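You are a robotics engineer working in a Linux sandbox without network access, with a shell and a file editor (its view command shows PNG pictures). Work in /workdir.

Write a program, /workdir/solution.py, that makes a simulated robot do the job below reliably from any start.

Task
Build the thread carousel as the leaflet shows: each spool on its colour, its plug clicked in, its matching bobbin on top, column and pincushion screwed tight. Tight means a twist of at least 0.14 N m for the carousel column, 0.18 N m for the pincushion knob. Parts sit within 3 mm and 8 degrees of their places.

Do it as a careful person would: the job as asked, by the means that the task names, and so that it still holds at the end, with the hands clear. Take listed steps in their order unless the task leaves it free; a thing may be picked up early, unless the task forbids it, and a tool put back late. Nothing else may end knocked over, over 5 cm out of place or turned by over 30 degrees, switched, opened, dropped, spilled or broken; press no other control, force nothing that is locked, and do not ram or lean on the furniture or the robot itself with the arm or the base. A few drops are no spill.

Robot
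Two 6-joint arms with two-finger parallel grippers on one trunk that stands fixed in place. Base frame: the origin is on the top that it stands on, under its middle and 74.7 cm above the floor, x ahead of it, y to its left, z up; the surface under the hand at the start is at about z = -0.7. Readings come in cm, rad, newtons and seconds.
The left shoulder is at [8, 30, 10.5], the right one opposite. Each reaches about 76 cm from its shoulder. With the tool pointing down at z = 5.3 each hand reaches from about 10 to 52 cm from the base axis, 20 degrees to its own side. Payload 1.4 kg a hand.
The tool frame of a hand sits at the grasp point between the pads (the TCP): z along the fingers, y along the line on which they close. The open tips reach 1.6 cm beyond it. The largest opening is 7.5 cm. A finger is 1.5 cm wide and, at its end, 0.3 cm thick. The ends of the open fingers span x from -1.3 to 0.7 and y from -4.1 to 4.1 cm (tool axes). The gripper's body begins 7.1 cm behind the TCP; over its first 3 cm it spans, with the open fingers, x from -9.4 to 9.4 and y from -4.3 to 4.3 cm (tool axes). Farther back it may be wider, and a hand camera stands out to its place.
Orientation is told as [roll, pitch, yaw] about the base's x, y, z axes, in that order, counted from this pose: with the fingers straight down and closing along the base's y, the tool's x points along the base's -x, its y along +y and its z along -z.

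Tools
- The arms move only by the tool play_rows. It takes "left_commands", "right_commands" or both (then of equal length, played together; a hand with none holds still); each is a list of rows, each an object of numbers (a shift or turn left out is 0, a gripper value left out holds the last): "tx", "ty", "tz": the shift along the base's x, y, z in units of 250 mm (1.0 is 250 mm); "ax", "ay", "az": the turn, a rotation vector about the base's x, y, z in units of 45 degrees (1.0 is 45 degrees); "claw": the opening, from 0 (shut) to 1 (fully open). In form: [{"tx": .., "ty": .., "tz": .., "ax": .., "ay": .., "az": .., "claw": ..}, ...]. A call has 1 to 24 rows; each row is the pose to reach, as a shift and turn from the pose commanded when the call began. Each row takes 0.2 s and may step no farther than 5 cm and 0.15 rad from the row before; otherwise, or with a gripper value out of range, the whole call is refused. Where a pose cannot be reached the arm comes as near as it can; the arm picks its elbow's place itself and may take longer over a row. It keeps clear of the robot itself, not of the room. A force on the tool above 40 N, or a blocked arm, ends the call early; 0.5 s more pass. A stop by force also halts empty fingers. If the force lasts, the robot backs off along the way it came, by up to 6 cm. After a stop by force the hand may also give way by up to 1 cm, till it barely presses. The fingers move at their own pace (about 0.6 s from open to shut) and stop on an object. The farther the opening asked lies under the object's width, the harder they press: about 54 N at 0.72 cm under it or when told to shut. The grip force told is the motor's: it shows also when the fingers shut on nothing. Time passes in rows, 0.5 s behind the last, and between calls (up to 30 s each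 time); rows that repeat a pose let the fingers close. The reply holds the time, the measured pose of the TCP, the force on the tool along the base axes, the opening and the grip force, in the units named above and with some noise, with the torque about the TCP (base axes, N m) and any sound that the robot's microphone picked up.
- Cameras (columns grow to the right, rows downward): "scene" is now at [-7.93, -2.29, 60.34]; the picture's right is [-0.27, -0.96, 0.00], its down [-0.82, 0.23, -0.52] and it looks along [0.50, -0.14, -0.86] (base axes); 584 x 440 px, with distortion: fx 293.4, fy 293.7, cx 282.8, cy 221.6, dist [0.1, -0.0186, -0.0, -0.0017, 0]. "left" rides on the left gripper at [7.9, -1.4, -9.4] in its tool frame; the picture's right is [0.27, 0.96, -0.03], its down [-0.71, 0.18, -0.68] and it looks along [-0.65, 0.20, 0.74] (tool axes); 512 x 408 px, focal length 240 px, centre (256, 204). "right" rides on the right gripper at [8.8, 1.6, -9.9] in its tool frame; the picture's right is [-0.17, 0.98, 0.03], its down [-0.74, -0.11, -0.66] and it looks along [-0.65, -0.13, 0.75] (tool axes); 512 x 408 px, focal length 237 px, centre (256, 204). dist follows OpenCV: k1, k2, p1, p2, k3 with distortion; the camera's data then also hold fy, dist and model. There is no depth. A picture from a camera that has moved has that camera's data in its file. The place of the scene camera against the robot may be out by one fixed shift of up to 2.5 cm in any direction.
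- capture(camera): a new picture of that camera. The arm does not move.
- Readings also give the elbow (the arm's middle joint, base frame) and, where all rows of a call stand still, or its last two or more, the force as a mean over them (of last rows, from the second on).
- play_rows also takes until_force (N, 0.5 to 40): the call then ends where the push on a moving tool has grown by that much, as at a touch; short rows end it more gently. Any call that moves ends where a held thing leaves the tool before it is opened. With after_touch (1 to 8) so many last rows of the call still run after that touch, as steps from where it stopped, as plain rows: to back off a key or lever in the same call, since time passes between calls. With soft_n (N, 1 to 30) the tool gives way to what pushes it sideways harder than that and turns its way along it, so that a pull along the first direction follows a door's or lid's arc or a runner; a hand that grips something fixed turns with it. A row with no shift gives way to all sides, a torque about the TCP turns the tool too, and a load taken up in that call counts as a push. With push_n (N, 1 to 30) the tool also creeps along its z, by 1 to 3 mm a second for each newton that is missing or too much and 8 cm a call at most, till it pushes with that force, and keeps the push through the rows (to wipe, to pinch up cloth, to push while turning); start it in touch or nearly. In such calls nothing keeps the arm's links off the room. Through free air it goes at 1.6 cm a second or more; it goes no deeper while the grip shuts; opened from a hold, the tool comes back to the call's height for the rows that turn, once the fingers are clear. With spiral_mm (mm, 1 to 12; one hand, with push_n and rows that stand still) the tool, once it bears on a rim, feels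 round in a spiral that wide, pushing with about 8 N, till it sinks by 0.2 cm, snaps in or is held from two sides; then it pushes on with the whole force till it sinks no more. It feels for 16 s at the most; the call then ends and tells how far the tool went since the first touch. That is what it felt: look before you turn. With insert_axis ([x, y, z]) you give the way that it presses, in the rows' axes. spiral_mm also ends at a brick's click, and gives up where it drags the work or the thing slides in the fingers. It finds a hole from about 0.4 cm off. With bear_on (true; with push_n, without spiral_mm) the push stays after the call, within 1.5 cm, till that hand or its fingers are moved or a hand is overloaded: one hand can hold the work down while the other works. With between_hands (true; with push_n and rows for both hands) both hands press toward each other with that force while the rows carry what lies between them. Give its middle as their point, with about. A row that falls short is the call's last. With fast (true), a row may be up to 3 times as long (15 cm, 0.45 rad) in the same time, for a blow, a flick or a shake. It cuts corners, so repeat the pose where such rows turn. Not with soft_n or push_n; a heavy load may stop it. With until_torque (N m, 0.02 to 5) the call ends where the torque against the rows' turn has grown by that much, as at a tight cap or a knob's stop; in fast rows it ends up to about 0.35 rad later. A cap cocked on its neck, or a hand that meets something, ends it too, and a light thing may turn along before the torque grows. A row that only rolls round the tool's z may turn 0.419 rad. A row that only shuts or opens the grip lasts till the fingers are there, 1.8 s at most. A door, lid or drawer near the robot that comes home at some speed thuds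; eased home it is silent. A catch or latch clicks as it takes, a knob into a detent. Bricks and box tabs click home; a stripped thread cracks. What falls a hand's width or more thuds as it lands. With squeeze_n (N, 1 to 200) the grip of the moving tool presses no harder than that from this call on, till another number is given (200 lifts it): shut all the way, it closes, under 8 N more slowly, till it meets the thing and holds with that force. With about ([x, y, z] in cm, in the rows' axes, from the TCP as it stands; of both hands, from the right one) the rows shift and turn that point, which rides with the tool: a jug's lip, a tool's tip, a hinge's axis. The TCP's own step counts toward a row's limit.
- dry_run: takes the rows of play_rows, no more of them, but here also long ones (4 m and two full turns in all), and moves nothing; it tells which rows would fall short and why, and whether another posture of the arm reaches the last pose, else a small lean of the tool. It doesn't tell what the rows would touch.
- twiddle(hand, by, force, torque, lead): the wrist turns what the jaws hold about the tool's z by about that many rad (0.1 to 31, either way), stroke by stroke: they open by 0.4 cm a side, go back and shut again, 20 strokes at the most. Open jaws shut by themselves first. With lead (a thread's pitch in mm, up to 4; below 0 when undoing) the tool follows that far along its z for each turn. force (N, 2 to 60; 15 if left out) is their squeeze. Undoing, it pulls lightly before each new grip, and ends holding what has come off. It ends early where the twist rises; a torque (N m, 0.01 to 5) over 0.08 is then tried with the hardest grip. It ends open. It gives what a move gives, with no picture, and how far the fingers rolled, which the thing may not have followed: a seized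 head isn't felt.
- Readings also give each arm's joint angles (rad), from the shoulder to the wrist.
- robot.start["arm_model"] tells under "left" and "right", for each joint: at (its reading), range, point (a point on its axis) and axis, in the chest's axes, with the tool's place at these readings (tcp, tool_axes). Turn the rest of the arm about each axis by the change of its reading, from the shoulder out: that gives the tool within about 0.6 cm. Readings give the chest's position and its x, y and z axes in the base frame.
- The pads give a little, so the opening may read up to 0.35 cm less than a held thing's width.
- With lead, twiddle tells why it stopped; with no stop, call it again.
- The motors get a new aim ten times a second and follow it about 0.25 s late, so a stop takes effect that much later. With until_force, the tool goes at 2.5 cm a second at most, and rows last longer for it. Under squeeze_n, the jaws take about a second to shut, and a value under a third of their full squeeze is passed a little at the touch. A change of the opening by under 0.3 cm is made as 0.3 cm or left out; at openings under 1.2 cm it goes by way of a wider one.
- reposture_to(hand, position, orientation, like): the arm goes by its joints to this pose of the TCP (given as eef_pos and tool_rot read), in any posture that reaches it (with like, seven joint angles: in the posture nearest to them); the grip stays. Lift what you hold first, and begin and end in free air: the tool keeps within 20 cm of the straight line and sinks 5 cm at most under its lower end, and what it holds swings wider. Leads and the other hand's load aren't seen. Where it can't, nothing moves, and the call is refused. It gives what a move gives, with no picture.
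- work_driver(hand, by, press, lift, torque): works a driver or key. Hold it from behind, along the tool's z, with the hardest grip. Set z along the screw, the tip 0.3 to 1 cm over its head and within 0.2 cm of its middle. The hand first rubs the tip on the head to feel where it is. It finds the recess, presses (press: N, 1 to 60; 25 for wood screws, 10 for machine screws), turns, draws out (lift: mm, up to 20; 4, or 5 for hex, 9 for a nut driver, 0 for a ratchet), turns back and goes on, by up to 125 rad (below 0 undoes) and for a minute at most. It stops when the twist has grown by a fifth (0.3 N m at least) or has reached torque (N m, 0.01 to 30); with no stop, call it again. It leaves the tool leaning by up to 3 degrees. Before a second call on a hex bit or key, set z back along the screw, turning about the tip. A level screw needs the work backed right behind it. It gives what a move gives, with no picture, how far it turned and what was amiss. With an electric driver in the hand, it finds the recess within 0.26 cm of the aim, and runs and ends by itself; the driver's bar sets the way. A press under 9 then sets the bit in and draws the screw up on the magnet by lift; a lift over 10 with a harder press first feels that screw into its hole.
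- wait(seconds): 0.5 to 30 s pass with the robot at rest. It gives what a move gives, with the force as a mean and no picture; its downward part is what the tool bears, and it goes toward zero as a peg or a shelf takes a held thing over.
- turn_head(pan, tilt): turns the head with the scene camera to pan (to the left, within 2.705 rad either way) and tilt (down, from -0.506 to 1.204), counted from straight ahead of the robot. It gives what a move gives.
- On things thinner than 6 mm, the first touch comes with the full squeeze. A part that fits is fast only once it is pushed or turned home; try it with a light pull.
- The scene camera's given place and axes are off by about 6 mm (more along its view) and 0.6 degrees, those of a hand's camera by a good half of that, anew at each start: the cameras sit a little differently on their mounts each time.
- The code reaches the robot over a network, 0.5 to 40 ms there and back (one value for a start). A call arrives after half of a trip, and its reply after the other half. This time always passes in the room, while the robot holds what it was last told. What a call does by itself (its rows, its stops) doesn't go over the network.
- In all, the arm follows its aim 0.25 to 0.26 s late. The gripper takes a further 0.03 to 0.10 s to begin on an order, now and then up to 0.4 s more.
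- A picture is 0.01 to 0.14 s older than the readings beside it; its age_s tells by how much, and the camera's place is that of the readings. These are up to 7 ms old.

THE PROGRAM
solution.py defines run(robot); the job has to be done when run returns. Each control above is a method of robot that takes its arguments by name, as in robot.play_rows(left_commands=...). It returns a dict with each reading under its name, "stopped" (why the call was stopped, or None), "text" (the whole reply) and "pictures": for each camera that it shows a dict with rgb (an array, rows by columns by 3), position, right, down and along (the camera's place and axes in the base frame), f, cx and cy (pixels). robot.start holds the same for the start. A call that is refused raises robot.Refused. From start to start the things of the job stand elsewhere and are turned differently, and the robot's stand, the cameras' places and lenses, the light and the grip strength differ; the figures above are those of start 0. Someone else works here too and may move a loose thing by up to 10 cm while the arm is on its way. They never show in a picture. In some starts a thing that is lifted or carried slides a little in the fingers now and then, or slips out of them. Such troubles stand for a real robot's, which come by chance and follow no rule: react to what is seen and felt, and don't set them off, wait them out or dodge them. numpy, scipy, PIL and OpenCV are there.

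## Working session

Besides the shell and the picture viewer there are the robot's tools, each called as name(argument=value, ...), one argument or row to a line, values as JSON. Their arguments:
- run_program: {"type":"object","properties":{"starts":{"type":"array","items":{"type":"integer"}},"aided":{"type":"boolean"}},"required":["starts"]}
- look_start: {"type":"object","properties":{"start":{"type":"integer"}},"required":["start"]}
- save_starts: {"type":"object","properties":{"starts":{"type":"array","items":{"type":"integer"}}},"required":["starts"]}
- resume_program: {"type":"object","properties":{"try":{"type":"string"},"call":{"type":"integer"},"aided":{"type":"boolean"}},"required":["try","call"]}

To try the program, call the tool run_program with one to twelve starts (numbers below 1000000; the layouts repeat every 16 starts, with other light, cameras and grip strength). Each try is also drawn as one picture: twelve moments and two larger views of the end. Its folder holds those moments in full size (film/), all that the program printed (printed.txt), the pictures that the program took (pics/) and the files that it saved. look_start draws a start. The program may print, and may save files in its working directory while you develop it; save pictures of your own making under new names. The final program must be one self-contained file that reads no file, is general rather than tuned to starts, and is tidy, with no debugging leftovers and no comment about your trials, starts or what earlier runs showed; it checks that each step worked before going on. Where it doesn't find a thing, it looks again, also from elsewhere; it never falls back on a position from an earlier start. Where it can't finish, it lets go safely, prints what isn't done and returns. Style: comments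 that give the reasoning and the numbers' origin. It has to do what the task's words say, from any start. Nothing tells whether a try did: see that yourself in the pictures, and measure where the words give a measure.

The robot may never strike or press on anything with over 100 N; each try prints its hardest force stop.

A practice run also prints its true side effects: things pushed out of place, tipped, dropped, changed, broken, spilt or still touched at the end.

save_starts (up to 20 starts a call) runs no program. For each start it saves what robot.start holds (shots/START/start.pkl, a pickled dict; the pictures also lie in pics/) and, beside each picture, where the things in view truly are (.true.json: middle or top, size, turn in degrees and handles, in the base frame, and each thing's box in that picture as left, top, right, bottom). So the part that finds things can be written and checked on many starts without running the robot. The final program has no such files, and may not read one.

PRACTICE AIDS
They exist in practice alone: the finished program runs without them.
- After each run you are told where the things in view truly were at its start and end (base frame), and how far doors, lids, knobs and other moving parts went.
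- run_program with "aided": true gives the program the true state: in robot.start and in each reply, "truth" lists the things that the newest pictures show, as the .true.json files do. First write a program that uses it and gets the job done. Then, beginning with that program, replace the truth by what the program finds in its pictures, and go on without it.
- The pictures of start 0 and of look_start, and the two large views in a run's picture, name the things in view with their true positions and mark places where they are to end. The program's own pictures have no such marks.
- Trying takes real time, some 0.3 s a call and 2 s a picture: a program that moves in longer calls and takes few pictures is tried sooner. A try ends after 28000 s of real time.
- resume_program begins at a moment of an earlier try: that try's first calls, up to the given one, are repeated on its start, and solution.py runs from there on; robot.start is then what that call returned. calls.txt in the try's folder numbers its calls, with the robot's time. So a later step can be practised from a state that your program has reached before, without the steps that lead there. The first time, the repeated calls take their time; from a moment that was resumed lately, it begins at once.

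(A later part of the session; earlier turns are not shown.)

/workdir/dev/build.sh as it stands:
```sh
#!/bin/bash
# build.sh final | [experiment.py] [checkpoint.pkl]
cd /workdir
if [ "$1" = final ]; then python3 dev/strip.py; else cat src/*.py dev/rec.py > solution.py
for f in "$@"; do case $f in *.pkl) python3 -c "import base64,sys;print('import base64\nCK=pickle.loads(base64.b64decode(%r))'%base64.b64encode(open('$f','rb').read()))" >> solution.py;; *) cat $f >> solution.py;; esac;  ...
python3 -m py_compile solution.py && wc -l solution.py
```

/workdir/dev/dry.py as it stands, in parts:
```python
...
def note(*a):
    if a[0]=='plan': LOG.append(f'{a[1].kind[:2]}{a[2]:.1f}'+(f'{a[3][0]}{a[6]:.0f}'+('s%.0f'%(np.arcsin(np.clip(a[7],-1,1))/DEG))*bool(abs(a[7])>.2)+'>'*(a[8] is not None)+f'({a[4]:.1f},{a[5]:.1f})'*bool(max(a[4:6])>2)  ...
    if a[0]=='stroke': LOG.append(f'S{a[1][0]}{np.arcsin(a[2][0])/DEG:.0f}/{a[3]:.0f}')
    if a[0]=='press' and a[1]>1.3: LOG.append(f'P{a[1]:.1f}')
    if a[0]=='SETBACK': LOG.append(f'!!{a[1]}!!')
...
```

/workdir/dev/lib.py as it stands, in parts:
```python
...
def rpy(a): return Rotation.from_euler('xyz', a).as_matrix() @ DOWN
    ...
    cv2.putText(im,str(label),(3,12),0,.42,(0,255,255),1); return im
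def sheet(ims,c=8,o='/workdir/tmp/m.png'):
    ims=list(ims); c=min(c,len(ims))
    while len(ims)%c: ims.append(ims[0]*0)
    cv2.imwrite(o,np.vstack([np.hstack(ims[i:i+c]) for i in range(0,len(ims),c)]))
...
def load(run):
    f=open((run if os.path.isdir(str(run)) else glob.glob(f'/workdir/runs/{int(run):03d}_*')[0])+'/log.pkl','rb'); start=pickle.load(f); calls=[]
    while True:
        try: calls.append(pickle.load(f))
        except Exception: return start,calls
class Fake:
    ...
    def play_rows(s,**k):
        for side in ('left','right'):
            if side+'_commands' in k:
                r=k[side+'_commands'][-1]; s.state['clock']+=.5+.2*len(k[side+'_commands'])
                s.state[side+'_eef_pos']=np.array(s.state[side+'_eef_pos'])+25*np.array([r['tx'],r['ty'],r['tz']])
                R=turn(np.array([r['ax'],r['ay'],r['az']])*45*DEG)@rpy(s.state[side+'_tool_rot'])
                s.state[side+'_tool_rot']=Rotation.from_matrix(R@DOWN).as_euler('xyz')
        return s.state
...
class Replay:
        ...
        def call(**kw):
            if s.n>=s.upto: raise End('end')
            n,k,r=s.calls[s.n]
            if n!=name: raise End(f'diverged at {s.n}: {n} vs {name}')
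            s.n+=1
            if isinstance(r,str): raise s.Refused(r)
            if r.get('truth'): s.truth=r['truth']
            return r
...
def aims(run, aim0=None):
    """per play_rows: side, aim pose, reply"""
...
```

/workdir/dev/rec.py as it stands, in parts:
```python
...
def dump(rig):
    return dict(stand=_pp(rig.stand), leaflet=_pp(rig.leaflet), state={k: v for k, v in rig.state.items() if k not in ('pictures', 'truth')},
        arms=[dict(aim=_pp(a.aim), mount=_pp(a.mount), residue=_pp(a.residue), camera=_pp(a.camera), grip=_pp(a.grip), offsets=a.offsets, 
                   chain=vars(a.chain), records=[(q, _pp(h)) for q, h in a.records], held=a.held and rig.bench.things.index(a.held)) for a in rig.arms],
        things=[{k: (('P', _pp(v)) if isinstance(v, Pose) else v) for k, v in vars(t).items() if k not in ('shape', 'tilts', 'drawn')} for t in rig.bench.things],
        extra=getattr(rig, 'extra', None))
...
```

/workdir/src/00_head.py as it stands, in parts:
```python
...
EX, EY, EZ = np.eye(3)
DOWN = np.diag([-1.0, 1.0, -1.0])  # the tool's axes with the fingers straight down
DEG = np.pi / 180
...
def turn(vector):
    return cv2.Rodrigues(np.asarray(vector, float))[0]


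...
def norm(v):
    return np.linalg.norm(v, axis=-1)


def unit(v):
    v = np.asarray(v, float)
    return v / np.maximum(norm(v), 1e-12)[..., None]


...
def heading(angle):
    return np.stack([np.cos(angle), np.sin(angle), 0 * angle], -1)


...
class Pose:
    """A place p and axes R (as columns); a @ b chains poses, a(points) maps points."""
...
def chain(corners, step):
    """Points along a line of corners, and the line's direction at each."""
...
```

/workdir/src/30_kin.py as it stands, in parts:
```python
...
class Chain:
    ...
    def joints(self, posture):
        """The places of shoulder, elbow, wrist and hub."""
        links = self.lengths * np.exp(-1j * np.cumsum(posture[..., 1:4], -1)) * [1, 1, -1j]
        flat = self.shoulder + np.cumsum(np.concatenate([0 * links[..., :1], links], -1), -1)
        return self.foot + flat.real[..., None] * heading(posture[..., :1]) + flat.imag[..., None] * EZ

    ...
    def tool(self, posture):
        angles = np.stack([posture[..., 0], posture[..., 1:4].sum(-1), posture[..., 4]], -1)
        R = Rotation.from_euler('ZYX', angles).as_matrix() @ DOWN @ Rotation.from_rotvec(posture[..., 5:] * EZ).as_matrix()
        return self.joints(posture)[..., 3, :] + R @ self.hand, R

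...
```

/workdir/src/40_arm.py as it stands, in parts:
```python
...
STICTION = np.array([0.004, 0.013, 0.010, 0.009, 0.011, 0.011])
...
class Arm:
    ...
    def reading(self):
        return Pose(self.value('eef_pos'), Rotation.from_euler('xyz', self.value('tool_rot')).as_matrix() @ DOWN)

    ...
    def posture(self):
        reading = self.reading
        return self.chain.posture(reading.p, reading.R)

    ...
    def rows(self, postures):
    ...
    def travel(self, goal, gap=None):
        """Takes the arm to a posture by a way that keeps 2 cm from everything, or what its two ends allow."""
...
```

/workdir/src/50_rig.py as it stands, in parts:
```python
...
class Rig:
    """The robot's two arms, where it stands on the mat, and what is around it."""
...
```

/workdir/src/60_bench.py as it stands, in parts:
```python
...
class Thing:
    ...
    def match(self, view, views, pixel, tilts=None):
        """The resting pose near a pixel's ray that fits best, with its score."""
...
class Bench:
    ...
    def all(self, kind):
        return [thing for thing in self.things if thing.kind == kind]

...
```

```bash
cd /workdir && grep -E '^\[(4[6-9]|[5-9][0-9]|10[0-9]) ' runs/028_start22/notes.txt | cut -c1-130 | grep -v -e sighted | sed 's/0\././g; s/  */ /g' | head -52; cat > tmp/a.py <<'EOF'
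exec(open('/workdir/dev/lib.py').read())
st,calls=load('runs/028_start22')
for i in list(range(80,92))+list(range(165,178)):
    n,k,r=calls[i]
    if n=='play_rows':
        s='left' if 'left_commands' in k else 'right'; w=k[s+'_commands']
        print(i+1,s,len(w),25*np.array([w[-1][x] for x in ('tx','ty','tz')]),np.array(r[s+'_eef_pos']),r[s+'_ft_force'],r[s+'_joint angles'])
EOF
python3 tmp/a.py
```

```text
[46 44s] CHECKPOINT 46 column
[46 44s] plan column 2.731 right 1.189 1.542 5.0 .0 None
[50 66s] follow column .718 [-.02 .04 -. ] .21 True
[52 71s] UNSETTLED [ .01 -.09 .16]
[54 74s] follow column .606 [-.01 -.01 . ] .215 True
[56 80s] UNSETTLED [-.1 -.11 -.22]
[57 83s] at grasp [.29 .09 .04]
[58 84s] gap 2.35 57.9
[63 93s] carousel .925 [ . -.01 -.02] [-.03 -.02 .02] True
[63 93s] grip column .663 .667 [-.03 -.01 -.03] [.16 .58 .18] 2.35
[63 93s] align 0 [-.41 .25 1.7 ] [.02 .01 1. ] [-. -.01 .13]
[65 98s] UNSETTLED [ .14 -.13 .02]
[67 101s] carousel .905 [-. . -.01] [-.02 -.04 .02] True
[67 101s] grip column .71 .71 [-. -.02 -. ] [ .11 -.18 .12] 2.35
[67 101s] align 0 [.22 .01 .63] [-.01 -.01 1. ] [.04 .01 .09]
[69 104s] carousel .913 [ . .01 -.01] [-. -.02 -.02] True
[69 104s] grip column .663 .663 [ . -.01 . ] [.13 .03 .16] 2.35
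[69 104s] align 0 [ .1 -.06 -.04] [-. . 1.] [-. -.05 .17]
[71 109s] UNSETTLED [-.19 -. -.27]
[73 112s] carousel .917 [-. -.01 -.01] [-.01 -.03 -.03] True
[73 112s] grip column .706 .706 [ .01 -.01 .01] [.09 .07 .11] 2.35
[73 112s] align 0 [-.12 .03 .33] [ . -. 1.] [ .01 -.01 .1 ]
[74 115s] lower 0 [.03 .23 1.11] .8 [4.6, 3.9, .6]
[75 118s] lower .25 [-.05 .25 1.17] .8 [-5.9, -4.8, -.7]
[77 123s] UNSETTLED [.25 .12 .3 ]
[79 126s] carousel .91 [ . . -.02] [-.03 -.04 -.02] True
[79 126s] grip column .676 .676 [-.01 -.01 -.01] [-.04 -.42 -.05] 2.35
[79 126s] align .2 [ .09 -.18 .08] [-.01 . 1. ] [ .03 -.02 .14]
[81 132s] UNSETTLED [-.07 -.07 .18]
[83 135s] carousel .911 [ .01 . -.01] [-.02 .01 .08] True
[83 135s] grip column .701 .701 [-.01 -.01 -. ] [ . -.37 -. ] 2.35
[83 135s] align .2 [-.13 .1 -.6 ] [-. . 1.] [.03 .03 .12]
[85 140s] UNSETTLED [-.11 -.07 -.7 ]
[87 143s] carousel .913 [-.01 -.01 -.01] [-.02 -.05 -.02] True
[87 143s] grip column .721 .721 [. . .] [ .06 -.1 .07] 2.35
[87 143s] align .2 [.21 .03 .45] [-. . 1.] [-. -.02 .17]
[89 148s] UNSETTLED [-.15 .18 .52]
[91 151s] carousel .907 [ . -.01 -.01] [-.02 -.05 -.01] True
[91 151s] grip column .736 .736 [ .01 -.01 .01] [.12 .17 .15] 2.35
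[91 151s] align .2 [ .22 -.03 .55] [-. -. 1.] [ .07 -.05 .17]
[92 155s] lower 0 [ .12 -. .92] .8 [-1.0, -6.7, -1.7]
[93 158s] lower .25 [.24 .06 .99] .8 [1.5, 1.1, .7]
[95 163s] UNSETTLED [ .25 -.12 -.02]
[97 166s] carousel .918 [ . .02 -.02] [-.03 -.04 -.01] True
[97 166s] grip column .728 .728 [-. -. -.] [ .01 -.11 .01] 2.35
[97 166s] align -.2 [-.51 .31 .33] [-.01 -. 1. ] [ .08 -. .1 ]
[99 171s] UNSETTLED [-.17 -.01 -.15]
[101 174s] carousel .909 [-.01 -.01 -.01] [-.02 -.02 . ] True
[101 174s] grip column .71 .71 [ . -. .] [.05 .01 .06] 2.35
[101 174s] align -.2 [-.03 .03 -.03] [ . -. 1.] [ .03 -.05 .16]
[102 177s] lower 0 [.16 .19 1.01] .8 [11.9, 7.4, 2.1]
[103 181s] lower .25 [.1 .01 1. ] .8 [-6.9, -3.8, -.9]
81 right 12 [0. 0. 0.] [35.77 15.76 11.85] [5.8, 4.7, -1.3] [0.709, 0.887, 0.0, 0.962, 1.018, 0.723, 1.717]
82 right 12 [ 0.07  0.07 -0.18] [35.73 15.94 11.04] [-6.7, -2.8, -1.7] [0.71, 0.897, 0.0, 0.981, 0.988, 0.716, 1.716]
84 right 8 [ 0.03 -0.02 -0.04] [35.7  15.93 11.22] [-2.6, -0.8, -1.3] [0.71, 0.895, 0.0, 0.977, 0.993, 0.712, 1.719]
85 right 12 [0. 0. 0.] [35.76 15.75 10.93] [-3.8, -3.1, -2.6] [0.707, 0.897, 0.0, 0.986, 0.991, 0.71, 1.714]
86 right 12 [0.11 0.07 0.7 ] [36.01 15.86 12.12] [3.6, 2.2, -0.3] [0.707, 0.892, 0.0, 0.946, 1.019, 0.716, 1.719]
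88 right 8 [-0.05 -0.    0.03] [35.71 15.75 11.66] [-2.7, -2.1, -2.2] [0.709, 0.885, 0.0, 0.977, 1.004, 0.716, 1.716]
89 right 12 [0. 0. 0.] [35.67 15.99 12.18] [-0.6, -2.2, -0.6] [0.712, 0.88, 0.0, 0.974, 0.993, 0.712, 1.723]
90 right 12 [ 0.15 -0.18 -0.52] [36.07 15.72 12.16] [1.3, 1.1, -1.6] [0.703, 0.89, 0.0, 0.949, 1.019, 0.714, 1.714]
92 right 16 [ 0.02 -0.02 -1.25] [36.   15.69 10.96] [-10.0, -6.7, -1.7] [0.702, 0.892, 0.0, 1.0, 0.969, 0.702, 1.71]
166 right 12 [0. 0. 0.] [36.05 15.73 14.05] [-4.5, -3.2, -2.4] [0.703, 0.935, 0.0, 0.787, 1.178, 0.71, 1.702]
168 right 9 [ 0.01  0.06 -2.2 ] [35.95 15.8  10.76] [-5.4, -4.0, -4.7] [0.707, 0.929, 0.0, 0.925, 1.045, 0.719, 1.7]
169 right 12 [0. 0. 0.] [36.02 15.76 10.78] [-6.8, -4.2, -4.4] [0.707, 0.925, 0.0, 0.925, 1.047, 0.731, 1.702]
170 right 12 [0.04 0.03 1.07] [36.   15.92 12.85] [-9.0, -4.9, -3.2] [0.707, 0.895, 0.0, 0.916, 1.047, 0.709, 1.719]
172 right 8 [-0.18  0.06 -0.04] [35.86 15.98 12.53] [-6.2, -3.8, -2.6] [0.71, 0.895, 0.0, 0.92, 1.045, 0.724, 1.717]
173 right 12 [0. 0. 0.] [35.88 15.93 13.  ] [-4.3, -3.8, -2.6] [0.71, 0.888, 0.0, 0.913, 1.056, 0.728, 1.719]
174 right 12 [-0.   -0.08 -1.19] [35.87 15.88 12.12] [-6.9, -3.6, -3.1] [0.71, 0.892, 0.0, 0.935, 1.037, 0.735, 1.716]
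176 right 8 [ 0.03 -0.03  0.  ] [35.96 15.9  11.64] [5.0, 2.9, 1.1] [0.71, 0.901, 0.0, 0.934, 1.033, 0.74, 1.714]
177 right 12 [0. 0. 0.] [35.87 15.85 11.42] [1.3, 1.2, 0.3] [0.712, 0.901, 0.0, 0.946, 1.026, 0.738, 1.712]
178 right 12 [ 0.04 -0.03  0.4 ] [35.89 15.85 12.14] [-3.4, -1.2, -2.6] [0.712, 0.902, 0.0, 0.911, 1.063, 0.742, 1.71]
```

```bash
cd /workdir && cat > tmp/a.py <<'EOF'
exec(open('/workdir/dev/lib.py').read())
import matplotlib; matplotlib.use('Agg'); import matplotlib.pyplot as plt
runs=['028_start22','028_start23','028_start20','027_start18']
fig,ax=plt.subplots(3,4,figsize=(15,8))
for c,run in enumerate(runs):
    st,calls=load('runs/'+run); rig=Rig(Replay('runs/'+run)); A=aims('runs/'+run)
    D=[]
    for i,s,aim,r in A:
        a=rig.arms[s=='right']; k=calls[i-1][1]; w=k[s+'_commands']; n=len(w)
        z=np.array([x['ay'] for x in w]); x=np.array([x['ax'] for x in w]); osc=n>=8 and ((np.diff(z)[-6:][1:]*np.diff(z)[-6:][:-1]+np.diff(x)[-6:][1:]*np.diff(x)[-6:][:-1])<0).all()
        kind=0 if not osc else 2 if n==12 and abs(w[-1]['tz'])<.06 else 1
        q=a.chain.posture(np.array(r[s+'_eef_pos']),rpy(r[s+'_tool_rot'])); qa=a.chain.posture(aim.p,aim.R)
        D.append((kind,norm((a.chain.joints(q)[3]-a.chain.foot)[:2]),s=='right',*(q-qa)))
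    D=np.array(D)
    for j in range(3):
        for kind,col in ((0,'0.7'),(1,'b'),(2,'r')):
            m=(D[:,0]==kind); ax[j,c].plot(D[m,1]*(2*D[m,2]-1),D[m,4+j],'.',color=col,ms=3)
        ax[j,c].set_ylim(-.045,.045); ax[j,c].grid(); ax[j,c].set_title(f'{run} joint {j+1}',fontsize=8)
plt.tight_layout(); plt.savefig('tmp/m.png',dpi=85)
EOF
python3 tmp/a.py
```

```text
Traceback (most recent call last):
  File "/workdir/tmp/a.py", line 2, in <module>
    import matplotlib; matplotlib.use('Agg'); import matplotlib.pyplot as plt
    ^^^^^^^^^^^^^^^^^
ModuleNotFoundError: No module named 'matplotlib'
```

View /workdir/tmp/m.png

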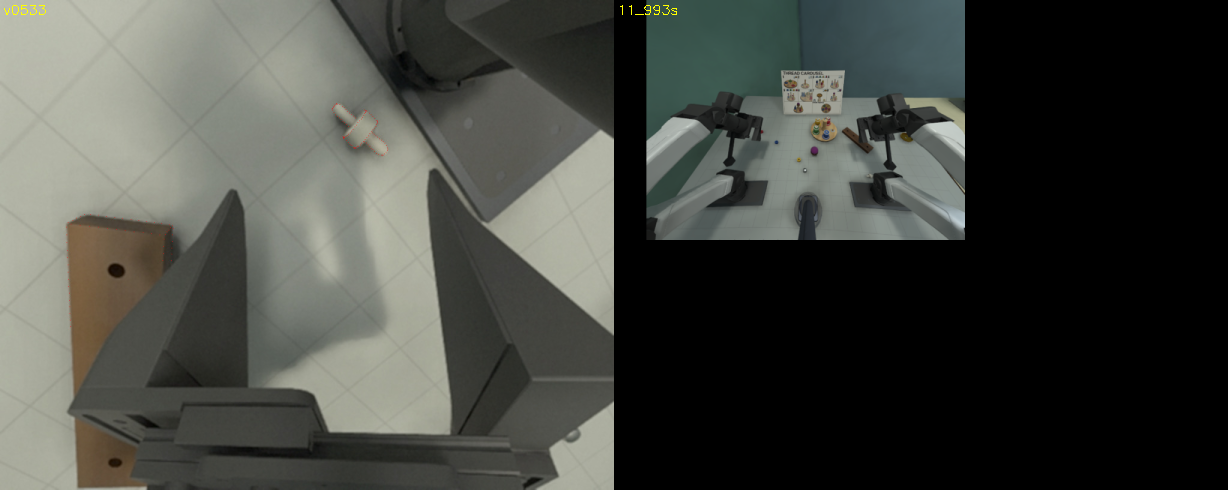

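```bash
cd /workdir && cat > tmp/a.py <<'EOF'
exec(open('/workdir/dev/lib.py').read())
runs=['028_start22','028_start23','028_start20','027_start18']
ALL=[]
for c,run in enumerate(runs):
    st,calls=load('runs/'+run); rig=Rig(Replay('runs/'+run)); A=aims('runs/'+run)
    D=[]; t0=0
    for i,s,aim,r in A:
        a=rig.arms[s=='right']; k=calls[i-1][1]; w=k[s+'_commands']; n=len(w)
        z=np.array([x['ay'] for x in w]); x=np.array([x['ax'] for x in w]); osc=n>=8 and ((np.diff(z)[-6:][1:]*np.diff(z)[-6:][:-1]+np.diff(x)[-6:][1:]*np.diff(x)[-6:][:-1])<0).all()
        kind=0 if not osc else 2 if n==12 and abs(w[-1]['tz'])<.03 else 1
        q=a.chain.posture(np.array(r[s+'_eef_pos']),rpy(r[s+'_tool_rot'])); qa=a.chain.posture(aim.p,aim.R)
        D.append((kind,norm((a.chain.joints(q)[3]-a.chain.foot)[:2]),s=='right',*(q-qa)))
    D=np.array(D)
    for s in (0,1):
      print(run,'lr'[s],end=' ')
      for lo,hi in ((0,25),(25,35),(35,42),(42,48),(48,70)):
        m=(D[:,2]==s)&(D[:,1]>lo)&(D[:,1]<=hi)
        f=lambda k,j,p:(lambda v:'%2.0f'%(1000*np.diff(np.percentile(v,[p,100-p]))[0]/2) if len(v)>3 else ' -')(D[m&(D[:,0]==k),j])
        print(f'|{hi}:',*[f(0,j,7)+'/'+f(1,j,16)+'/'+f(2,j,16) for j in (4,5)],end=' ')
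      print()
EOF
python3 tmp/a.py
```

```text
028_start22 l |25: 11/ 4/ 3 13/ 4/ 2 |35: 12/ 3/ 2 11/ 4/ 2 |42: 29/ 6/ 2 22/ 7/ 3 |48:  -/ -/ 2  -/ -/ 4 |70: 18/ 3/ 5 16/ 8/ 4 
028_start22 r |25: 14/ 2/ 2 17/ 3/ 2 |35: 10/ 2/ 2 15/ 2/ 2 |42: 13/ -/ 2  9/ -/ 3 |48: 10/ 5/ 3  5/ 4/ 5 |70: 16/ 6/ 5 16/ 6/10 
028_start23 l |25: 14/ 8/ 1 16/ 5/ 2 |35: 16/ 4/ 4 14/ 4/ 3 |42: 26/ 7/ 3 27/ 9/ 5 |48: 21/ 6/ 9 36/11/13 |70:  -/ -/ -  -/ -/ - 
028_start23 r |25: 11/ 4/ 3 15/ 1/ 4 |35: 13/ 2/ 1 12/ 3/ 2 |42: 16/ 5/ 3 15/ 5/ 5 |48: 47/ 3/ 3 32/ 5/ 5 |70:  -/ -/ -  -/ -/ - 
028_start20 l |25: 11/ -/ 1 15/ -/ 1 |35: 12/ 4/ 2  8/ 2/ 2 |42: 19/ 1/ 2 15/ 4/ 4 |48: 18/ 5/ 4 16/ 4/ 6 |70:  -/ -/ -  -/ -/ - 
028_start20 r |25: 10/ 2/ 3 12/ 2/ 1 |35: 18/ 4/ 2 14/ 2/ 2 |42: 15/ 7/ 2 13/ 6/ 4 |48: 18/ 3/ 3 10/ 3/ 5 |70:  -/ -/ -  -/ -/ - 
027_start18 l |25: 10/ 2/ 1 14/ 2/ 1 |35: 14/ 4/ 4 13/ 6/ 7 |42: 14/ 4/ 3 14/ 6/ 4 |48: 34/ 7/ 4 33/ 9/ 6 |70:  -/ -/ -  -/ -/ - 
027_start18 r |25:  8/ -/ - 12/ -/ - |35: 19/ 2/ - 19/ 2/ - |42: 19/ 4/ 2 15/ 4/ 3 |48:  -/ -/ -  -/ -/ - |70: 32/10/ - 26/21/ - 
```

```bash
cd /workdir && cat > tmp/e.py <<'EOF'
def experiment(robot):
    rig = Rig(robot); rng = np.random.default_rng(1); OUT = []
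    S = np.array([1, 1, -1, 1, -1, 1.])
    def sh(n, a, b, w=STICTION, rep=1, s=S):
        return np.vstack([np.repeat(np.outer(np.linspace(a, b, n) * (-1.) ** np.arange(n), w * s), rep, 0), np.zeros(6)])
    E2 = STICTION * [1, 1, 1.7, 1, 1, 1]
    P = [sh(7, 1.7, .24), sh(11, 2.8, .8), sh(20, 2.8, .5), sh(11, 2.4, .5, E2), sh(20, 2.4, .4, E2), sh(6, 1.7, .5, rep=2), sh(10, 1.8, .5, rep=2), sh(10, 1.8, .4, E2, 2)]
    for a in rig.arms: a.travel(a.rest, 0)
    def both(Q):
        r = rig.call('play_rows', **{a.side + '_commands': a.rows(Q) for a in rig.arms})
        for a in rig.arms: a.aim = Pose(*a.chain.tool(Q[-1]))
        return [a.posture for a in rig.arms]
    for reach, lean in ((30, 0), (44, -15), (55, -30)):
        a = rig.arms[0]; q = a.chain.posture(a.chain.foot + reach * heading(np.array(-.35)) + 14 * EZ, turn(-.35 * EZ) @ turn(lean * DEG * EY) @ DOWN)
        q[0] = 0
        B = [np.eye(6)[0] * b for b in (-1.0, -1.0)]
        def both(Q):
            rig.call('play_rows', **{a.side + '_commands': a.rows(Q + b) for a, b in zip(rig.arms, B)})
            for a, b in zip(rig.arms, B): a.aim = Pose(*a.chain.tool(Q[-1] + b))
            return [a.posture - q - b for a, b in zip(rig.arms, B)]
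        for a, b in list(zip(rig.arms, B))[::-1]: a.travel(q + b)
        for sg in (1, -1, 1, -1):
            OUT.append((reach, 'band', sg, both(q + sg * np.outer(np.r_[.03, .05, .05, np.linspace(.05, 0, 9)], S))))
        for k, p in enumerate(P):
            for t in range(6):
                d = rng.choice([-1, 1], 6) * .022
                OUT.append((reach, k, t, both(q + np.vstack([d, d, p]))))
    pickle.dump(OUT, open('out.pkl', 'wb'))
EOF
dev/build.sh tmp/e.py
```

```text
2199 solution.py
```

run_program(
  starts=[22,23],
  aided=true,
)

```text
start 22: the program ran to its end; ended at 655 s after 174 calls; force stops 0; side effects: none; picture: runs/029_start22/film.png
truly, at the start (base frame, cm): carousel base middle [36.7, 15.2, 2.1], turned -107.0 degrees; red silk bobbin middle [26.1, 28.8, 0.5], turned 95.0 degrees; yellow silk spool middle [48.3, 8.1, 2.1], turned 29.0 degrees; yellow silk bobbin middle [45.7, 37.7, 0.5], turned 52.0 degrees; green silk bobbin middle [16.0, 20.4, 0.5], turned -160.0 degrees; blue silk spool middle [47.4, -2.8, 2.1], turned -119.0 degrees; blue silk bobbin middle [48.4, 27.2, 0.5], turned 103.0 degrees; quilting thimble middle [30.3, -3.2, 1.0], turned -21.0 degrees; brass dish middle [38.4, -32.3, 0.6], turned -21.0 degrees; bobbin plug middle [45.8, -14.4, 0.7], turned 129.0 degrees; bobbin plug middle [42.4, -21.5, 0.7], turned -122.0 degrees; bobbin plug middle [34.6, 1.5, 0.7], turned 176.0 degrees; bobbin plug middle [24.0, 1.5, 0.7], turned -154.0 degrees; carousel column middle [15.7, -4.9, 1.4], turned -54.0 degrees; pincushion knob middle [32.8, 44.8, 2.3], turned -146.0 degrees; plug block middle [36.7, -11.6, 0.9], turned -97.0 degrees
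truly, at the end (base frame, cm): carousel base middle [36.7, 15.2, 2.1], turned -107.0 degrees; red silk spool middle [24.5, 46.1, 2.1], turned -128.0 degrees; yellow silk spool middle [48.3, 8.1, 2.1], turned 29.0 degrees; yellow silk bobbin middle [45.7, 37.7, 0.5], turned 52.0 degrees; green silk spool middle [19.5, 38.2, 2.1], turned -78.0 degrees; green silk bobbin middle [16.0, 20.4, 0.5], turned -160.0 degrees; blue silk spool middle [47.4, -2.8, 2.1], turned -119.0 degrees; blue silk bobbin middle [48.4, 27.2, 0.5], turned 103.0 degrees; quilting thimble middle [30.3, -3.2, 1.0], turned -21.0 degrees; brass dish middle [38.4, -32.3, 0.6], turned -21.0 degrees; bobbin plug middle [45.8, -14.4, 0.7], turned 129.0 degrees; bobbin plug middle [42.4, -21.5, 0.7], turned -122.0 degrees; bobbin plug middle [34.6, 1.5, 0.7], turned 176.0 degrees; bobbin plug middle [24.0, 1.5, 0.7], turned -154.0 degrees; carousel column middle [15.7, -4.9, 1.4], turned -54.0 degrees; pincushion knob middle [32.8, 44.8, 2.3], turned -146.0 degrees
real 297 in calls 297 cpu 1 calls 174

start 23: the program ran to its end; ended at 660 s after 174 calls; force stops 0; side effects: none; picture: runs/029_start23/film.png
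truly, at the start (base frame, cm): carousel base middle [37.1, -0.4, 2.2], turned -87.0 degrees; red silk spool middle [27.8, 17.3, 2.2], turned -39.0 degrees; red silk bobbin middle [31.4, 25.9, 0.6], turned 20.0 degrees; yellow silk spool middle [40.5, 31.6, 2.2], turned -40.0 degrees; yellow silk bobbin middle [34.3, 36.8, 0.6], turned -119.0 degrees; green silk spool middle [43.8, 18.3, 2.2], turned -88.0 degrees; green silk bobbin middle [19.6, 15.2, 0.6], turned 157.0 degrees; blue silk spool middle [14.4, -23.9, 2.2], turned 101.0 degrees; blue silk bobbin middle [43.0, 12.1, 0.6], turned 13.0 degrees; quilting thimble middle [37.7, 22.3, 1.0], turned -139.0 degrees; brass dish middle [28.2, -12.6, 0.7], turned -119.0 degrees; bobbin plug middle [26.4, -23.3, 0.8], turned -104.0 degrees; bobbin plug middle [18.6, -12.1, 0.8], turned 56.0 degrees; bobbin plug middle [43.3, -19.4, 0.8], turned 166.0 degrees; bobbin plug middle [50.7, -25.9, 0.8], turned -168.0 degrees; carousel column middle [28.0, -33.8, 1.5], turned 101.0 degrees
truly, at the end (base frame, cm): carousel base middle [37.1, -0.4, 2.2], turned -87.0 degrees; yellow silk spool middle [40.5, 31.6, 2.2], turned -40.0 degrees; yellow silk bobbin middle [34.3, 36.8, 0.6], turned -119.0 degrees; green silk spool middle [43.8, 18.3, 2.2], turned -88.0 degrees; green silk bobbin middle [19.6, 15.2, 0.6], turned 157.0 degrees; blue silk spool middle [14.4, -23.9, 2.2], turned 101.0 degrees; blue silk bobbin middle [43.0, 12.1, 0.6], turned 13.0 degrees; quilting thimble middle [37.7, 22.3, 1.0], turned -139.0 degrees; brass dish middle [28.2, -12.6, 0.7], turned -119.0 degrees; bobbin plug middle [26.4, -23.3, 0.8], turned -104.0 degrees; bobbin plug middle [18.6, -12.1, 0.8], turned 56.0 degrees; bobbin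 plug middle [43.3, -19.4, 0.8], turned 166.0 degrees; bobbin plug middle [50.7, -25.9, 0.8], turned -168.0 degrees; carousel column middle [28.0, -33.8, 1.5], turned 101.0 degrees; pincushion knob middle [49.1, 26.5, 2.4], turned -72.0 degrees; plug block middle [36.3, -25.7, 1.0], turned -63.0 degrees
real 296 in calls 296 cpu 1 calls 174
```

```bash
cd /workdir && cat > tmp/a.py <<'EOF'
exec(open('/workdir/dev/lib.py').read())
O=[pickle.load(open(f,'rb')) for f in sorted(glob.glob(f'runs/{sys.argv[1]}_*/out.pkl'))]
I=lambda v:np.round(1000*v).astype(int)
for reach in (30,44,55):
    g=lambda f:np.concatenate([np.array([x[3] for x in o if x[0]==reach and f(x)]) for o in O],1)
    p,m=g(lambda x:x[1:3]==('band',1)).mean(0),g(lambda x:x[1:3]==('band',-1)).mean(0)
    print(reach,'band',*I(abs(p-m)/2))
    mid=(p+m)/2
    for k in sorted({x[1] for x in O[0]}-{'band'}):
        v=g(lambda x:x[1]==k); z=v[...,1]*reach+v[...,2]*28
        print('  ',k,'sd',(1000*np.sqrt(v.var(0).mean(0))).round(1),'bias',I((v-mid).mean((0,1))),'z sd mm',(10*z.std(0)).round(1))
EOF
python3 tmp/a.py 029
```

```text
30 band [ 6 13 10 11 10 12] [ 6 17 13 13 11  7] [ 6 12  8 10 11 10] [ 6 16 11 11 11  9]
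   0 sd [2.2 2.9 4.4 2.8 1.5 1.6] bias [-1  1 -1  1  0 -1] z sd mm [1.1 1.5 1.5 1.1]
   1 sd [1.2 1.7 2.3 1.6 1.5 1.9] bias [ 0  0  0 -1  0  0] z sd mm [0.3 0.4 0.4 0.6]
   2 sd [1.4 2.2 2.9 2.2 1.4 2. ] bias [ 0 -1  1 -1  0 -1] z sd mm [0.5 0.5 0.3 0.5]
   3 sd [1.9 2.4 3.8 2.5 1.8 1.9] bias [-1 -1  1 -1  1  0] z sd mm [0.7 1.3 0.6 1. ]
   4 sd [1.2 1.4 3.4 2.1 1.5 1.9] bias [-1 -1 -1  1  1 -1] z sd mm [0.7 0.8 0.7 0.6]
   5 sd [2.  1.7 3.  2.  1.7 1.6] bias [-1  0 -1  0  0 -2] z sd mm [0.7 0.8 0.8 0.5]
   6 sd [1.5 2.  3.3 2.4 1.7 1.4] bias [-1 -1  0  0  1 -1] z sd mm [0.9 0.6 0.5 1. ]
   7 sd [1.1 1.8 2.1 1.9 1.7 2.1] bias [-2 -1  0  0  1 -2] z sd mm [0.9 0.8 0.8 0.6]
44 band [ 5 19 13 10 10  9] [ 5 20 11 11 12  7] [ 7 19 13 13 14  8] [ 6 17  6  9 12  8]
   0 sd [2.5 2.3 5.5 3.4 1.6 1.6] bias [ 1  4 -1  1  0 -1] z sd mm [1.2 1.2 1.4 1.7]
   1 sd [1.2 3.3 6.6 4.4 1.3 1.6] bias [ 0  0 -3  2 -2  0] z sd mm [1.5 2.4 1.3 2.4]
   2 sd [1.  2.8 7.2 4.  1.7 1.5] bias [ 1  1 -3  2 -1  0] z sd mm [1.9 2.7 2.  2. ]
   3 sd [1.3 3.1 6.2 3.8 1.3 1.5] bias [ 1 -1 -1  1 -1  0] z sd mm [1.3 1.  1.7 1.7]
   4 sd [0.7 3.2 5.3 3.4 1.7 1.5] bias [ 1  1 -3  1  0  0] z sd mm [1.8 1.6 0.5 1.1]
   5 sd [1.5 3.6 6.6 3.4 1.8 1.5] bias [ 1  2 -3  2  0 -1] z sd mm [1.1 0.9 1.9 1.9]
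   6 sd [1.3 3.6 5.4 2.9 1.2 1.5] bias [ 0  2 -4  3 -1 -1] z sd mm [1.  1.3 1.  2.7]
   7 sd [1.3 3.3 4.6 3.1 1.9 1.4] bias [ 0  2 -3  2  0  0] z sd mm [2.3 1.5 1.5 1.4]
55 band [ 5 22 36 23 13 12] [ 5 10  1  1 13  7] [ 5 19 40 21 12 11] [ 7 22 46 25 10  8]
   0 sd [ 1.8 13.7 36.  17.2  1.7  1.6] bias [ 0  0 -4  2  1  0] z sd mm [7.2 5.7 2.6 6.3]
   1 sd [ 1.6 16.5 40.7 20.2  1.6  2.2] bias [  0  10 -41  17   0   0] z sd mm [5.8 2.1 6.1 5.6]
   2 sd [ 1.1 14.8 35.1 17.2  1.5  2.3] bias [-1 -4  0 -1  0  0] z sd mm [4.8 5.5 6.2 6.4]
   3 sd [ 1.2 13.3 33.7 15.5  1.3  1.7] bias [  0   4 -22   9   0   0] z sd mm [6.1 7.2 4.8 5.3]
   4 sd [ 1.  16.8 35.4 19.2  1.3  1.5] bias [  0   2 -14   5   1   0] z sd mm [3.5 5.8 2.9 5.4]
   5 sd [ 1.3 19.2 43.5 21.7  1.8  1.8] bias [-1  1 -2  1  0  0] z sd mm [3.6 1.9 6.2 4.1]
   6 sd [ 1.3 16.5 45.2 22.6  1.6  1.5] bias [-1  0 -4  1  1  0] z sd mm [4.3 7.3 6.1 6.6]
   7 sd [ 1.3 12.2 38.2 17.6  1.7  1.5] bias [ -1   5 -16   8   1   0] z sd mm [7.  6.8 4.  4.2]
```

```bash
cd /workdir && cat > tmp/a.py <<'EOF'
exec(open('/workdir/dev/lib.py').read())
R=[]
for run in sorted(glob.glob(f'runs/{sys.argv[1]}_*')):
    O=pickle.load(open(run+'/out.pkl','rb')); st,calls=load(run)
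    C=[r for n,k,r in calls if n=='play_rows' and len(k)==2]
    rig=Rig(Replay(run))
    for a in rig.arms:
        s=a.side; X=[]
        for r in C:
            p=np.array(r[s+'_eef_pos'])-a.chain.foot; z=rpy(r[s+'_tool_rot'])[:,2]
            X.append([10*norm(p[:2]),10*np.arctan2(p[1],p[0])*norm(p[:2]),10*p[2],1000*np.arctan2(z@unit(p*[1,1,0]),-z[2]),*(1000*np.array(r[s+'_joint angles'])[[1,3,4]])])
        R.append(X)
R=np.array(R); np.set_printoptions(precision=1)
for reach in (30,44,55):
    for k in ['band']+sorted({x[1] for x in O}-{'band'}):
        m=np.array([x[:2]==(reach,k) for x in O]); print(reach,k,np.sqrt(R[:,m].var(1,ddof=1).mean(0)))
m=np.array([x[0]==55 and x[1] in(2,4) for x in O]); print((R[0,m]-R[0,m].mean(0)).T)
EOF
python3 tmp/a.py 029
```

```text
30 band [ 0.5  1.   1.7 17.8 17.4 13.  13.5]
30 0 [1.  1.  1.3 3.5 3.1 4.5 3.1]
30 1 [0.5 0.7 0.4 2.3 1.8 2.6 1.7]
30 2 [0.6 0.7 0.4 2.2 2.2 2.5 2.4]
30 3 [0.7 1.1 0.9 3.2 2.4 3.9 2.6]
30 4 [0.5 0.5 0.6 2.1 1.8 3.6 2.2]
30 5 [0.4 0.7 0.7 2.  1.9 3.  2.1]
30 6 [0.6 0.7 0.7 3.3 2.1 3.2 2.4]
30 7 [0.3 0.6 0.8 2.5 2.  2.6 2.3]
44 band [ 0.6  1.3  6.  21.7 21.5 13.8 13. ]
44 0 [0.7 1.5 1.4 3.6 2.4 5.5 3.3]
44 1 [0.6 0.8 2.  3.9 3.7 6.8 4.4]
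44 2 [0.6 0.9 2.2 5.4 3.  7.5 3.8]
44 3 [0.6 0.6 1.5 3.9 3.4 6.3 4.1]
44 4 [0.5 0.5 1.4 3.8 3.2 5.4 3.5]
44 5 [0.7 1.  1.5 3.9 4.2 6.6 3.5]
44 6 [0.7 0.9 1.7 4.4 4.1 6.1 3.5]
44 7 [0.6 0.9 1.7 4.7 3.2 5.6 3.6]
55 band [ 0.8  1.8  5.  12.1 24.7 48.5 26.5]
55 0 [ 0.8  1.4  6.1 13.5 14.5 38.  18.1]
55 1 [ 0.9  1.5  5.5 12.5 13.9 37.6 18.2]
55 2 [ 0.9  0.8  6.2 14.  15.6 37.9 17.7]
55 3 [ 1.   1.1  6.4 14.9 11.7 33.9 15.3]
55 4 [ 0.8  0.9  5.  11.7 13.9 29.4 15.7]
55 5 [ 0.8  0.7  4.5 10.  15.6 36.5 17.9]
55 6 [ 1.1  1.3  6.5 14.4 13.7 37.9 18.5]
55 7 [ 0.8  1.2  6.  13.5 10.3 33.5 15.4]
[[  0.4   0.8   0.3  -0.5  -1.    0.9  -0.2   0.2  -0.5  -0.4  -0.2   0.2]
 [ -0.9  -1.9   0.3  -0.9   0.5  -0.7   0.9   0.8   1.3   0.6  -0.2   0.2]
 [  0.1   7.    1.    3.4  -7.    7.   -3.   -5.6   0.7   3.4  -1.5  -5.3]
 [  1.6  15.6   2.6   8.6 -17.4  15.6  -1.4 -10.4  -1.4   3.6  -6.4 -10.4]
 [  1.   -1.    9.  -31.    9.   11.  -24.    2.    4.    4.   15.    1. ]
 [ -1.8 -22.8 -20.8  47.2   5.2 -48.8  61.2  17.2 -11.8 -20.8 -22.8  19.2]
 [ -0.6   7.4  11.4 -25.6   2.4  21.4 -34.6  -9.6   9.4  13.4  14.4  -9.6]]
```

```bash
cd /workdir && cat > tmp/a.py <<'EOF'
exec(open('/workdir/dev/lib.py').read())
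run='runs/028_start22'; st,calls=load(run); rig=Rig(Replay(run)); a=rig.arms[1]
np.set_printoptions(precision=3)
print(np.array(st['arm_model']['right']['range']).T)
for i,s,aim,r in aims(run):
    if 78<i<93 or 163<i<180:
        q=a.chain.posture(np.array(r[s+'_eef_pos']),rpy(r[s+'_tool_rot'])); qa=a.chain.posture(aim.p,aim.R); J=np.array(r[s+'_joint angles'])[[0,1,3,4,5,6]]
        print(i,len(calls[i-1][1][s+'_commands']),round(r['clock']-t,1),qa[1:4],(1000*(q-qa)).round().astype(int),(q-J)[1:4],(np.array(r[s+'_eef_pos'])-aim.p).round(2))
    t=r['clock']
D=[]
for run in glob.glob('runs/02[78]_*'):
    st,calls=load(run); rig=Rig(Replay(run)); prev={}
    for i,s,aim,r in aims(run):
        a=rig.arms[s=='right']; w=calls[i-1][1][s+'_commands']; e=np.array(r[s+'_eef_pos'])-aim.p
        if len(w)==12 and abs(w[-1]['tz'])<.06 and abs(w[-1]['tx'])+abs(w[-1]['ty'])<.03:
            if prev.get('i')==i-1: D.append((a.chain.posture(aim.p,aim.R)[2],*(e-prev['e'])))
            prev=dict(i=i,e=e)
D=np.array(D)
for lo,hi in ((0,.45),(.45,.6),(.6,.8),(.8,1),(1,1.4),(1.4,3)):
    m=(D[:,0]>lo)&(D[:,0]<hi); print(hi,m.sum(),np.sqrt((D[m,1:]**2).mean(0)))
EOF
python3 tmp/a.py
```

```text
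[[-2.583 -1.536  0.     0.035 -1.536  0.035 -2.059]
 [ 3.019  2.059  0.     3.054  1.536  3.107  2.059]]
80 8 2.2 [-0.69   0.728 -0.324] [ 0 12  8 -3 -7  3] [-1.573 -0.24  -1.331] [ 0.02 -0.06 -0.9 ]
81 12 2.9 [-0.69   0.728 -0.324] [-1  4 -3  7 -7  4] [-1.573 -0.236 -1.334] [ 0.1  -0.09 -0.27]
82 12 3.1 [-0.683  0.724 -0.326] [  1   7  20 -20  -4   6] [-1.573 -0.237 -1.333] [-0.01  0.02 -0.9 ]
84 8 2.2 [-0.684  0.73  -0.333] [ 2  7  9 -6 -5  5] [-1.572 -0.238 -1.332] [-0.07  0.02 -0.68]
85 12 2.9 [-0.684  0.73  -0.333] [-2 10 15 -5 -3  0] [-1.571 -0.241 -1.329] [-0.01 -0.16 -0.97]
86 12 2.9 [-0.688  0.71  -0.32 ] [-2 10 -4  9 -5  2] [-1.571 -0.24  -1.33 ] [ 0.12 -0.11 -0.48]
88 8 2.3 [-0.69   0.714 -0.323] [-1  4 24 -5 -6  1] [-1.571 -0.239 -1.332] [-0.13 -0.22 -0.96]
89 12 2.9 [-0.69   0.714 -0.323] [  3  -2  19 -13  -2   6] [-1.572 -0.241 -1.329] [-0.17  0.02 -0.44]
90 12 3.0 [-0.679  0.712 -0.316] [-1 -4  2  2 -5  5] [-1.573 -0.236 -1.333] [ 0.08 -0.07  0.06]
92 16 4.0 [-0.679  0.758 -0.366] [-3 -1  3  2 11  2] [-1.571 -0.239 -1.334] [-0.02 -0.09  0.11]
165 22 4.9 [-0.638  0.543 -0.156] [  8 -11   0  -2 -16  -5] [-1.569 -0.246 -1.326] [-0.25  0.16  0.31]
166 12 3.0 [-0.638  0.543 -0.156] [-2  3  2  5 -5 -1] [-1.571 -0.241 -1.329] [ 0.05 -0.13 -0.3 ]
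168 9 2.4 [-0.665  0.679 -0.288] [ 0 21  8  1 -5 -8] [-1.572 -0.238 -1.332] [-0.06 -0.12 -1.39]
169 12 2.9 [-0.665  0.679 -0.288] [  0  19   5   5 -17  -7] [-1.571 -0.241 -1.33 ] [ 0.01 -0.16 -1.37]
170 12 3.0 [-0.679  0.674 -0.288] [ 1  2  4  2 -7  4] [-1.571 -0.238 -1.333] [-0.05 -0.03 -0.37]
172 8 2.2 [-0.685  0.674 -0.282] [ 0  9  5 -2 -3 -1] [-1.571 -0.241 -1.329] [-0.   -0.03 -0.65]
173 12 2.9 [-0.685  0.674 -0.282] [ 0  5 -7 12 -7 -2] [-1.568 -0.247 -1.325] [ 0.02 -0.08 -0.18]
174 12 3.0 [-0.672  0.688 -0.29 ] [  0 -10  12  -9  -4   5] [-1.574 -0.235 -1.336] [ 0.01 -0.04  0.12]
176 8 2.2 [-0.677  0.697 -0.298] [ 0  5  1 -1 -7  2] [-1.573 -0.237 -1.332] [ 0.07  0.   -0.36]
177 12 3.0 [-0.677  0.697 -0.298] [ 0  6  9 -6 -3 -1] [-1.572 -0.24  -1.33 ] [-0.02 -0.05 -0.58]
178 12 2.9 [-0.677  0.68  -0.28 ] [  1   9 -11  14  -3  -3] [-1.57  -0.242 -1.329] [-0.04 -0.02 -0.25]
0.45 0 [nan nan nan]
0.6 4 [0.134 0.073 0.493]
0.8 37 [0.101 0.099 0.358]
1 40 [0.092 0.087 0.17 ]
1.4 53 [0.092 0.084 0.109]
3 50 [0.104 0.083 0.142]/workdir/tmp/a.py:20: RuntimeWarning: Mean of empty slice.
  m=(D[:,0]>lo)&(D[:,0]<hi); print(hi,m.sum(),np.sqrt((D[m,1:]**2).mean(0)))
numpy/_core/_methods.py:136: RuntimeWarning: invalid value encountered in divide
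  ret = um.true_divide(
```

```bash
cd /workdir && cat > dev/ins.py <<'EOF'
exec(open('/workdir/dev/lib.py').read())
import re
kind=sys.argv[2]
for run in sorted(glob.glob(f'runs/{sys.argv[1]}_*')):
    st,calls=load(run); slot=''; out=[]
    for line in open(run+'/notes.txt'):
        m=re.match(r'\[(\d+) \S+ (\w+) (.*)',line)
        if not m: continue
        n=int(m[1]); V=[np.array(x.replace(',',' ').split(),float) for x in re.findall(r'\[([-\d. ,e]+)\]',m[3])]
        if m[2]=='CHECKPOINT': slot=m[3]
        if kind not in slot: continue
        if m[2]=='plan': lean=m[3].split()[-3] if 'None' in m[3] else ''
        if m[2]=='align': al=(n,m[3].split()[0],V)
        if m[2]=='lower':
            if m[3].startswith('0 ') and al:
                T=calls[al[0]-1][2]['truth']; b=max([t for t in T if t['name'].endswith(kind)],key=lambda t:t['centre'][2])
                under={'bobbin':'plug','plug':'spool','dish':'column','knob':'column','column':'base'}[kind]
                p=min([t for t in T if t['name'].endswith(under)],key=lambda t:norm(np.subtract(t['centre'],b['centre'])))
                s=calls[al[0]-1][1]['camera']; k=al[0]-2
                while calls[k][0]!='play_rows': k-=1
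                d0=np.subtract(b['centre'],p['centre'])[:2]; d1=d0+np.subtract(calls[n-1][2][s+'_eef_pos'],calls[k][2][s+'_eef_pos'])[:2]
                out.append(f"\n {n} {s[0]}{lean} d{al[1]} bel {al[2][0][:2]} true {d0} {d1} t{b['tilt']:.0f} z {V[0][2]}"); al=None
            else: out.append(f' {V[0][2]}')
    print(run[-7:],re.sub(' +',' ',''.join(out).replace('0.','.')))
EOF
python3 dev/ins.py '02[78]' bobbin
```

```text
start18 
 508 l-2.0 d0 bel [ .03 -.01] true [. .] [ .01 -.05] t1 z .7 .03
 535 l2.0 d0 bel [-.07 .06] true [-.1 .1] [ .01 -.05] t1 z .75 .14
 555 l-1.0 d0 bel [.04 .04] true [.1 . ] [ .24 -.13] t1 z 1.3 1.32
 562 l-1.0 d.2 bel [.01 .08] true [.2 . ] [.23 .01] t1 z 1.34 1.33
 570 l-1.0 d-.2 bel [ .06 -.01] true [-.1 .1] [-.19 .1 ] t1 z .37 .1
 593 l-2.0 d0 bel [-.04 -.01] true [-.1 . ] [-.03 -.06] t1 z .59 .11
start24 
 611 r-2.0 d0 bel [ .01 -. ] true [ . -.1] [ . -.08] t1 z .62 .02
 638 r-1.0 d0 bel [-.04 .05] true [-.1 . ] [-.07 .07] t1 z .59 -.1
 669 l-3.0 d0 bel [-.08 -.03] true [-.1 . ] [. .02] t1 z .13
 695 r-2.0 d0 bel [-.03 .09] true [-.1 . ] [.1 .22] t1 z 1.29 1.29
 706 r-2.0 d.2 bel [ .01 -.04] true [.2 . ] [.13 .01] t1 z .48 .13
start29 
start20 
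 560 l-2.0 d0 bel [-.14 -.06] true [-.2 -.1] [-.14 -.19] t1 z .15
 587 r-2.0 d0 bel [-.06 -.02] true [-.1 . ] [.02 .07] t1 z .52 .02
 617 r-1.0 d0 bel [ .06 -.03] true [ . -.1] [ .14 -.03] t2 z 1.32 1.3
 628 r-1.0 d.2 bel [-.03 -.03] true [.1 .1] [.13 .16] t1 z 1.35 1.34
 644 r-1.0 d-.2 bel [ .07 -.24] true [ . -.3] [ .09 -.24] t1 z 1.29 1.3
 656 r-1.0 d.4 bel [-.03 -.01] true [.3 .2] [.36 .19] t1 z 1.31 1.32
 670 r-1.0 d-.4 bel [ .06 -.05] true [-.2 -.2] [-.25 -.16] t1 z 1.27 1.28
 703 r-1.0 d0 bel [. .01] true [. .1] [-.02 .01] t1 z .19
 727 l-2.0 d0 bel [-.01 -.01] true [. .] [.04 .01] t1 z .57 .01
start21 
 598 r-2.0 d0 bel [-.1 .01] true [-.1 -.1] [-.05 -.03] t2 z .51 .02
 625 l-3.0 d0 bel [-.06 -.02] true [.1 . ] [-.03 -.02] t0 z .16
 650 l2.0 d0 bel [-.04 -.04] true [ . -.1] [ .09 -.04] t1 z .24 .02
 670 l-2.0 d0 bel [-.03 .01] true [-.1 .1] [-.02 .03] t0 z .59 .01
start22 
 627 l-1.0 d0 bel [.08 .01] true [.1 . ] [ .06 -.04] t1 z .76 .04
 650 l-2.0 d0 bel [-.06 -.01] true [-.1 . ] [ .16 -.14] t1 z 1.32 1.33
 662 l-2.0 d.2 bel [ .06 -.04] true [ .2 -.1] [ .38 -.25] t1 z 1.29 1.3
 669 l-2.0 d-.2 bel [ .01 -.01] true [-.2 .1] [-.12 .06] t1 z .45 .06
 691 l-1.0 d0 bel [-.03 .02] true [-.1 . ] [-.02 . ] t1 z .55 .11
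 716 l-2.0 d0 bel [.03 .13] true [.1 .1] [.15 .01] t2 z .58 .03
start23 
 562 l-2.0 d0 bel [-.02 -.02] true [-.1 . ] [-.15 .02] t0 z .2
 587 l-2.0 d0 bel [-.01 .04] true [-.1 .1] [-.08 .05] t1 z .07
 608 l-2.0 d0 bel [ .1 -.02] true [.1 .1] [-.02 .16] t0 z .16
 629 l-2.0 d0 bel [-.07 -.05] true [-.1 . ] [-. .01] t1 z .77 .03
start45 
```

```bash
cd /workdir && cat > tmp/e.py <<'EOF'
def experiment(robot):
    rig = Rig(robot); rng = np.random.default_rng(1); OUT = []
    S = np.array([1, 1, -1, 1, -1, 1.])
    for a in rig.arms: a.travel(a.rest, 0)
    B = np.eye(6)[0] * -1.0
    for reach, lean in ((30, 0), (50, -30)):
        a = rig.arms[0]; p0 = a.chain.foot + reach * EX + 9 * EZ; R0 = turn(lean * DEG * EY) @ DOWN
        Q = lambda dz: rig.arms[0].chain.posture(p0 + dz * EZ, R0) + B
        W = np.array([.006, .005 + .0003 * reach, .011, .011, .011, .009]) * S
        def sh(n, a, b): return np.outer(np.linspace(a, b, n) * (-1.) ** np.arange(n), W)
        def both(P):
            rig.call('play_rows', **{a.side + '_commands': a.rows(P) for a in rig.arms})
            for a in rig.arms: a.aim = Pose(*a.chain.tool(P[-1]))
            return [(a.reading.p - a.aim.p) @ turn(-1.0 * EZ) for a in rig.arms]
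        for a in rig.arms[::-1]: a.travel(Q(0))
        note(Q(0))
        for t in range(8):
            for k, (n, hi, lo) in enumerate(((7, 1.7, .8), (11, 1.9, .8), (15, 1.7, .85), (11, 2.4, .8))):
                d = rng.choice([-1, 1], 6) * .022
                OUT.append((reach, f'settle{k}', 0, both(Q(0) + np.vstack([d, d, sh(n, hi, lo), 0 * d]))))
                amp, m = (1.0, 1.25, 1.5, 1.8)[k], 5 + t % 2
                OUT.append((reach, f'sink{amp}', t % 2, both(np.vstack([np.array([Q(-.12 * (i + 1)) for i in range(m)]) + sh(m, amp, amp), Q(-.12 * m)]))))
    pickle.dump(OUT, open('out.pkl', 'wb'))
EOF
dev/build.sh tmp/e.py
```

```text
2194 solution.py
```

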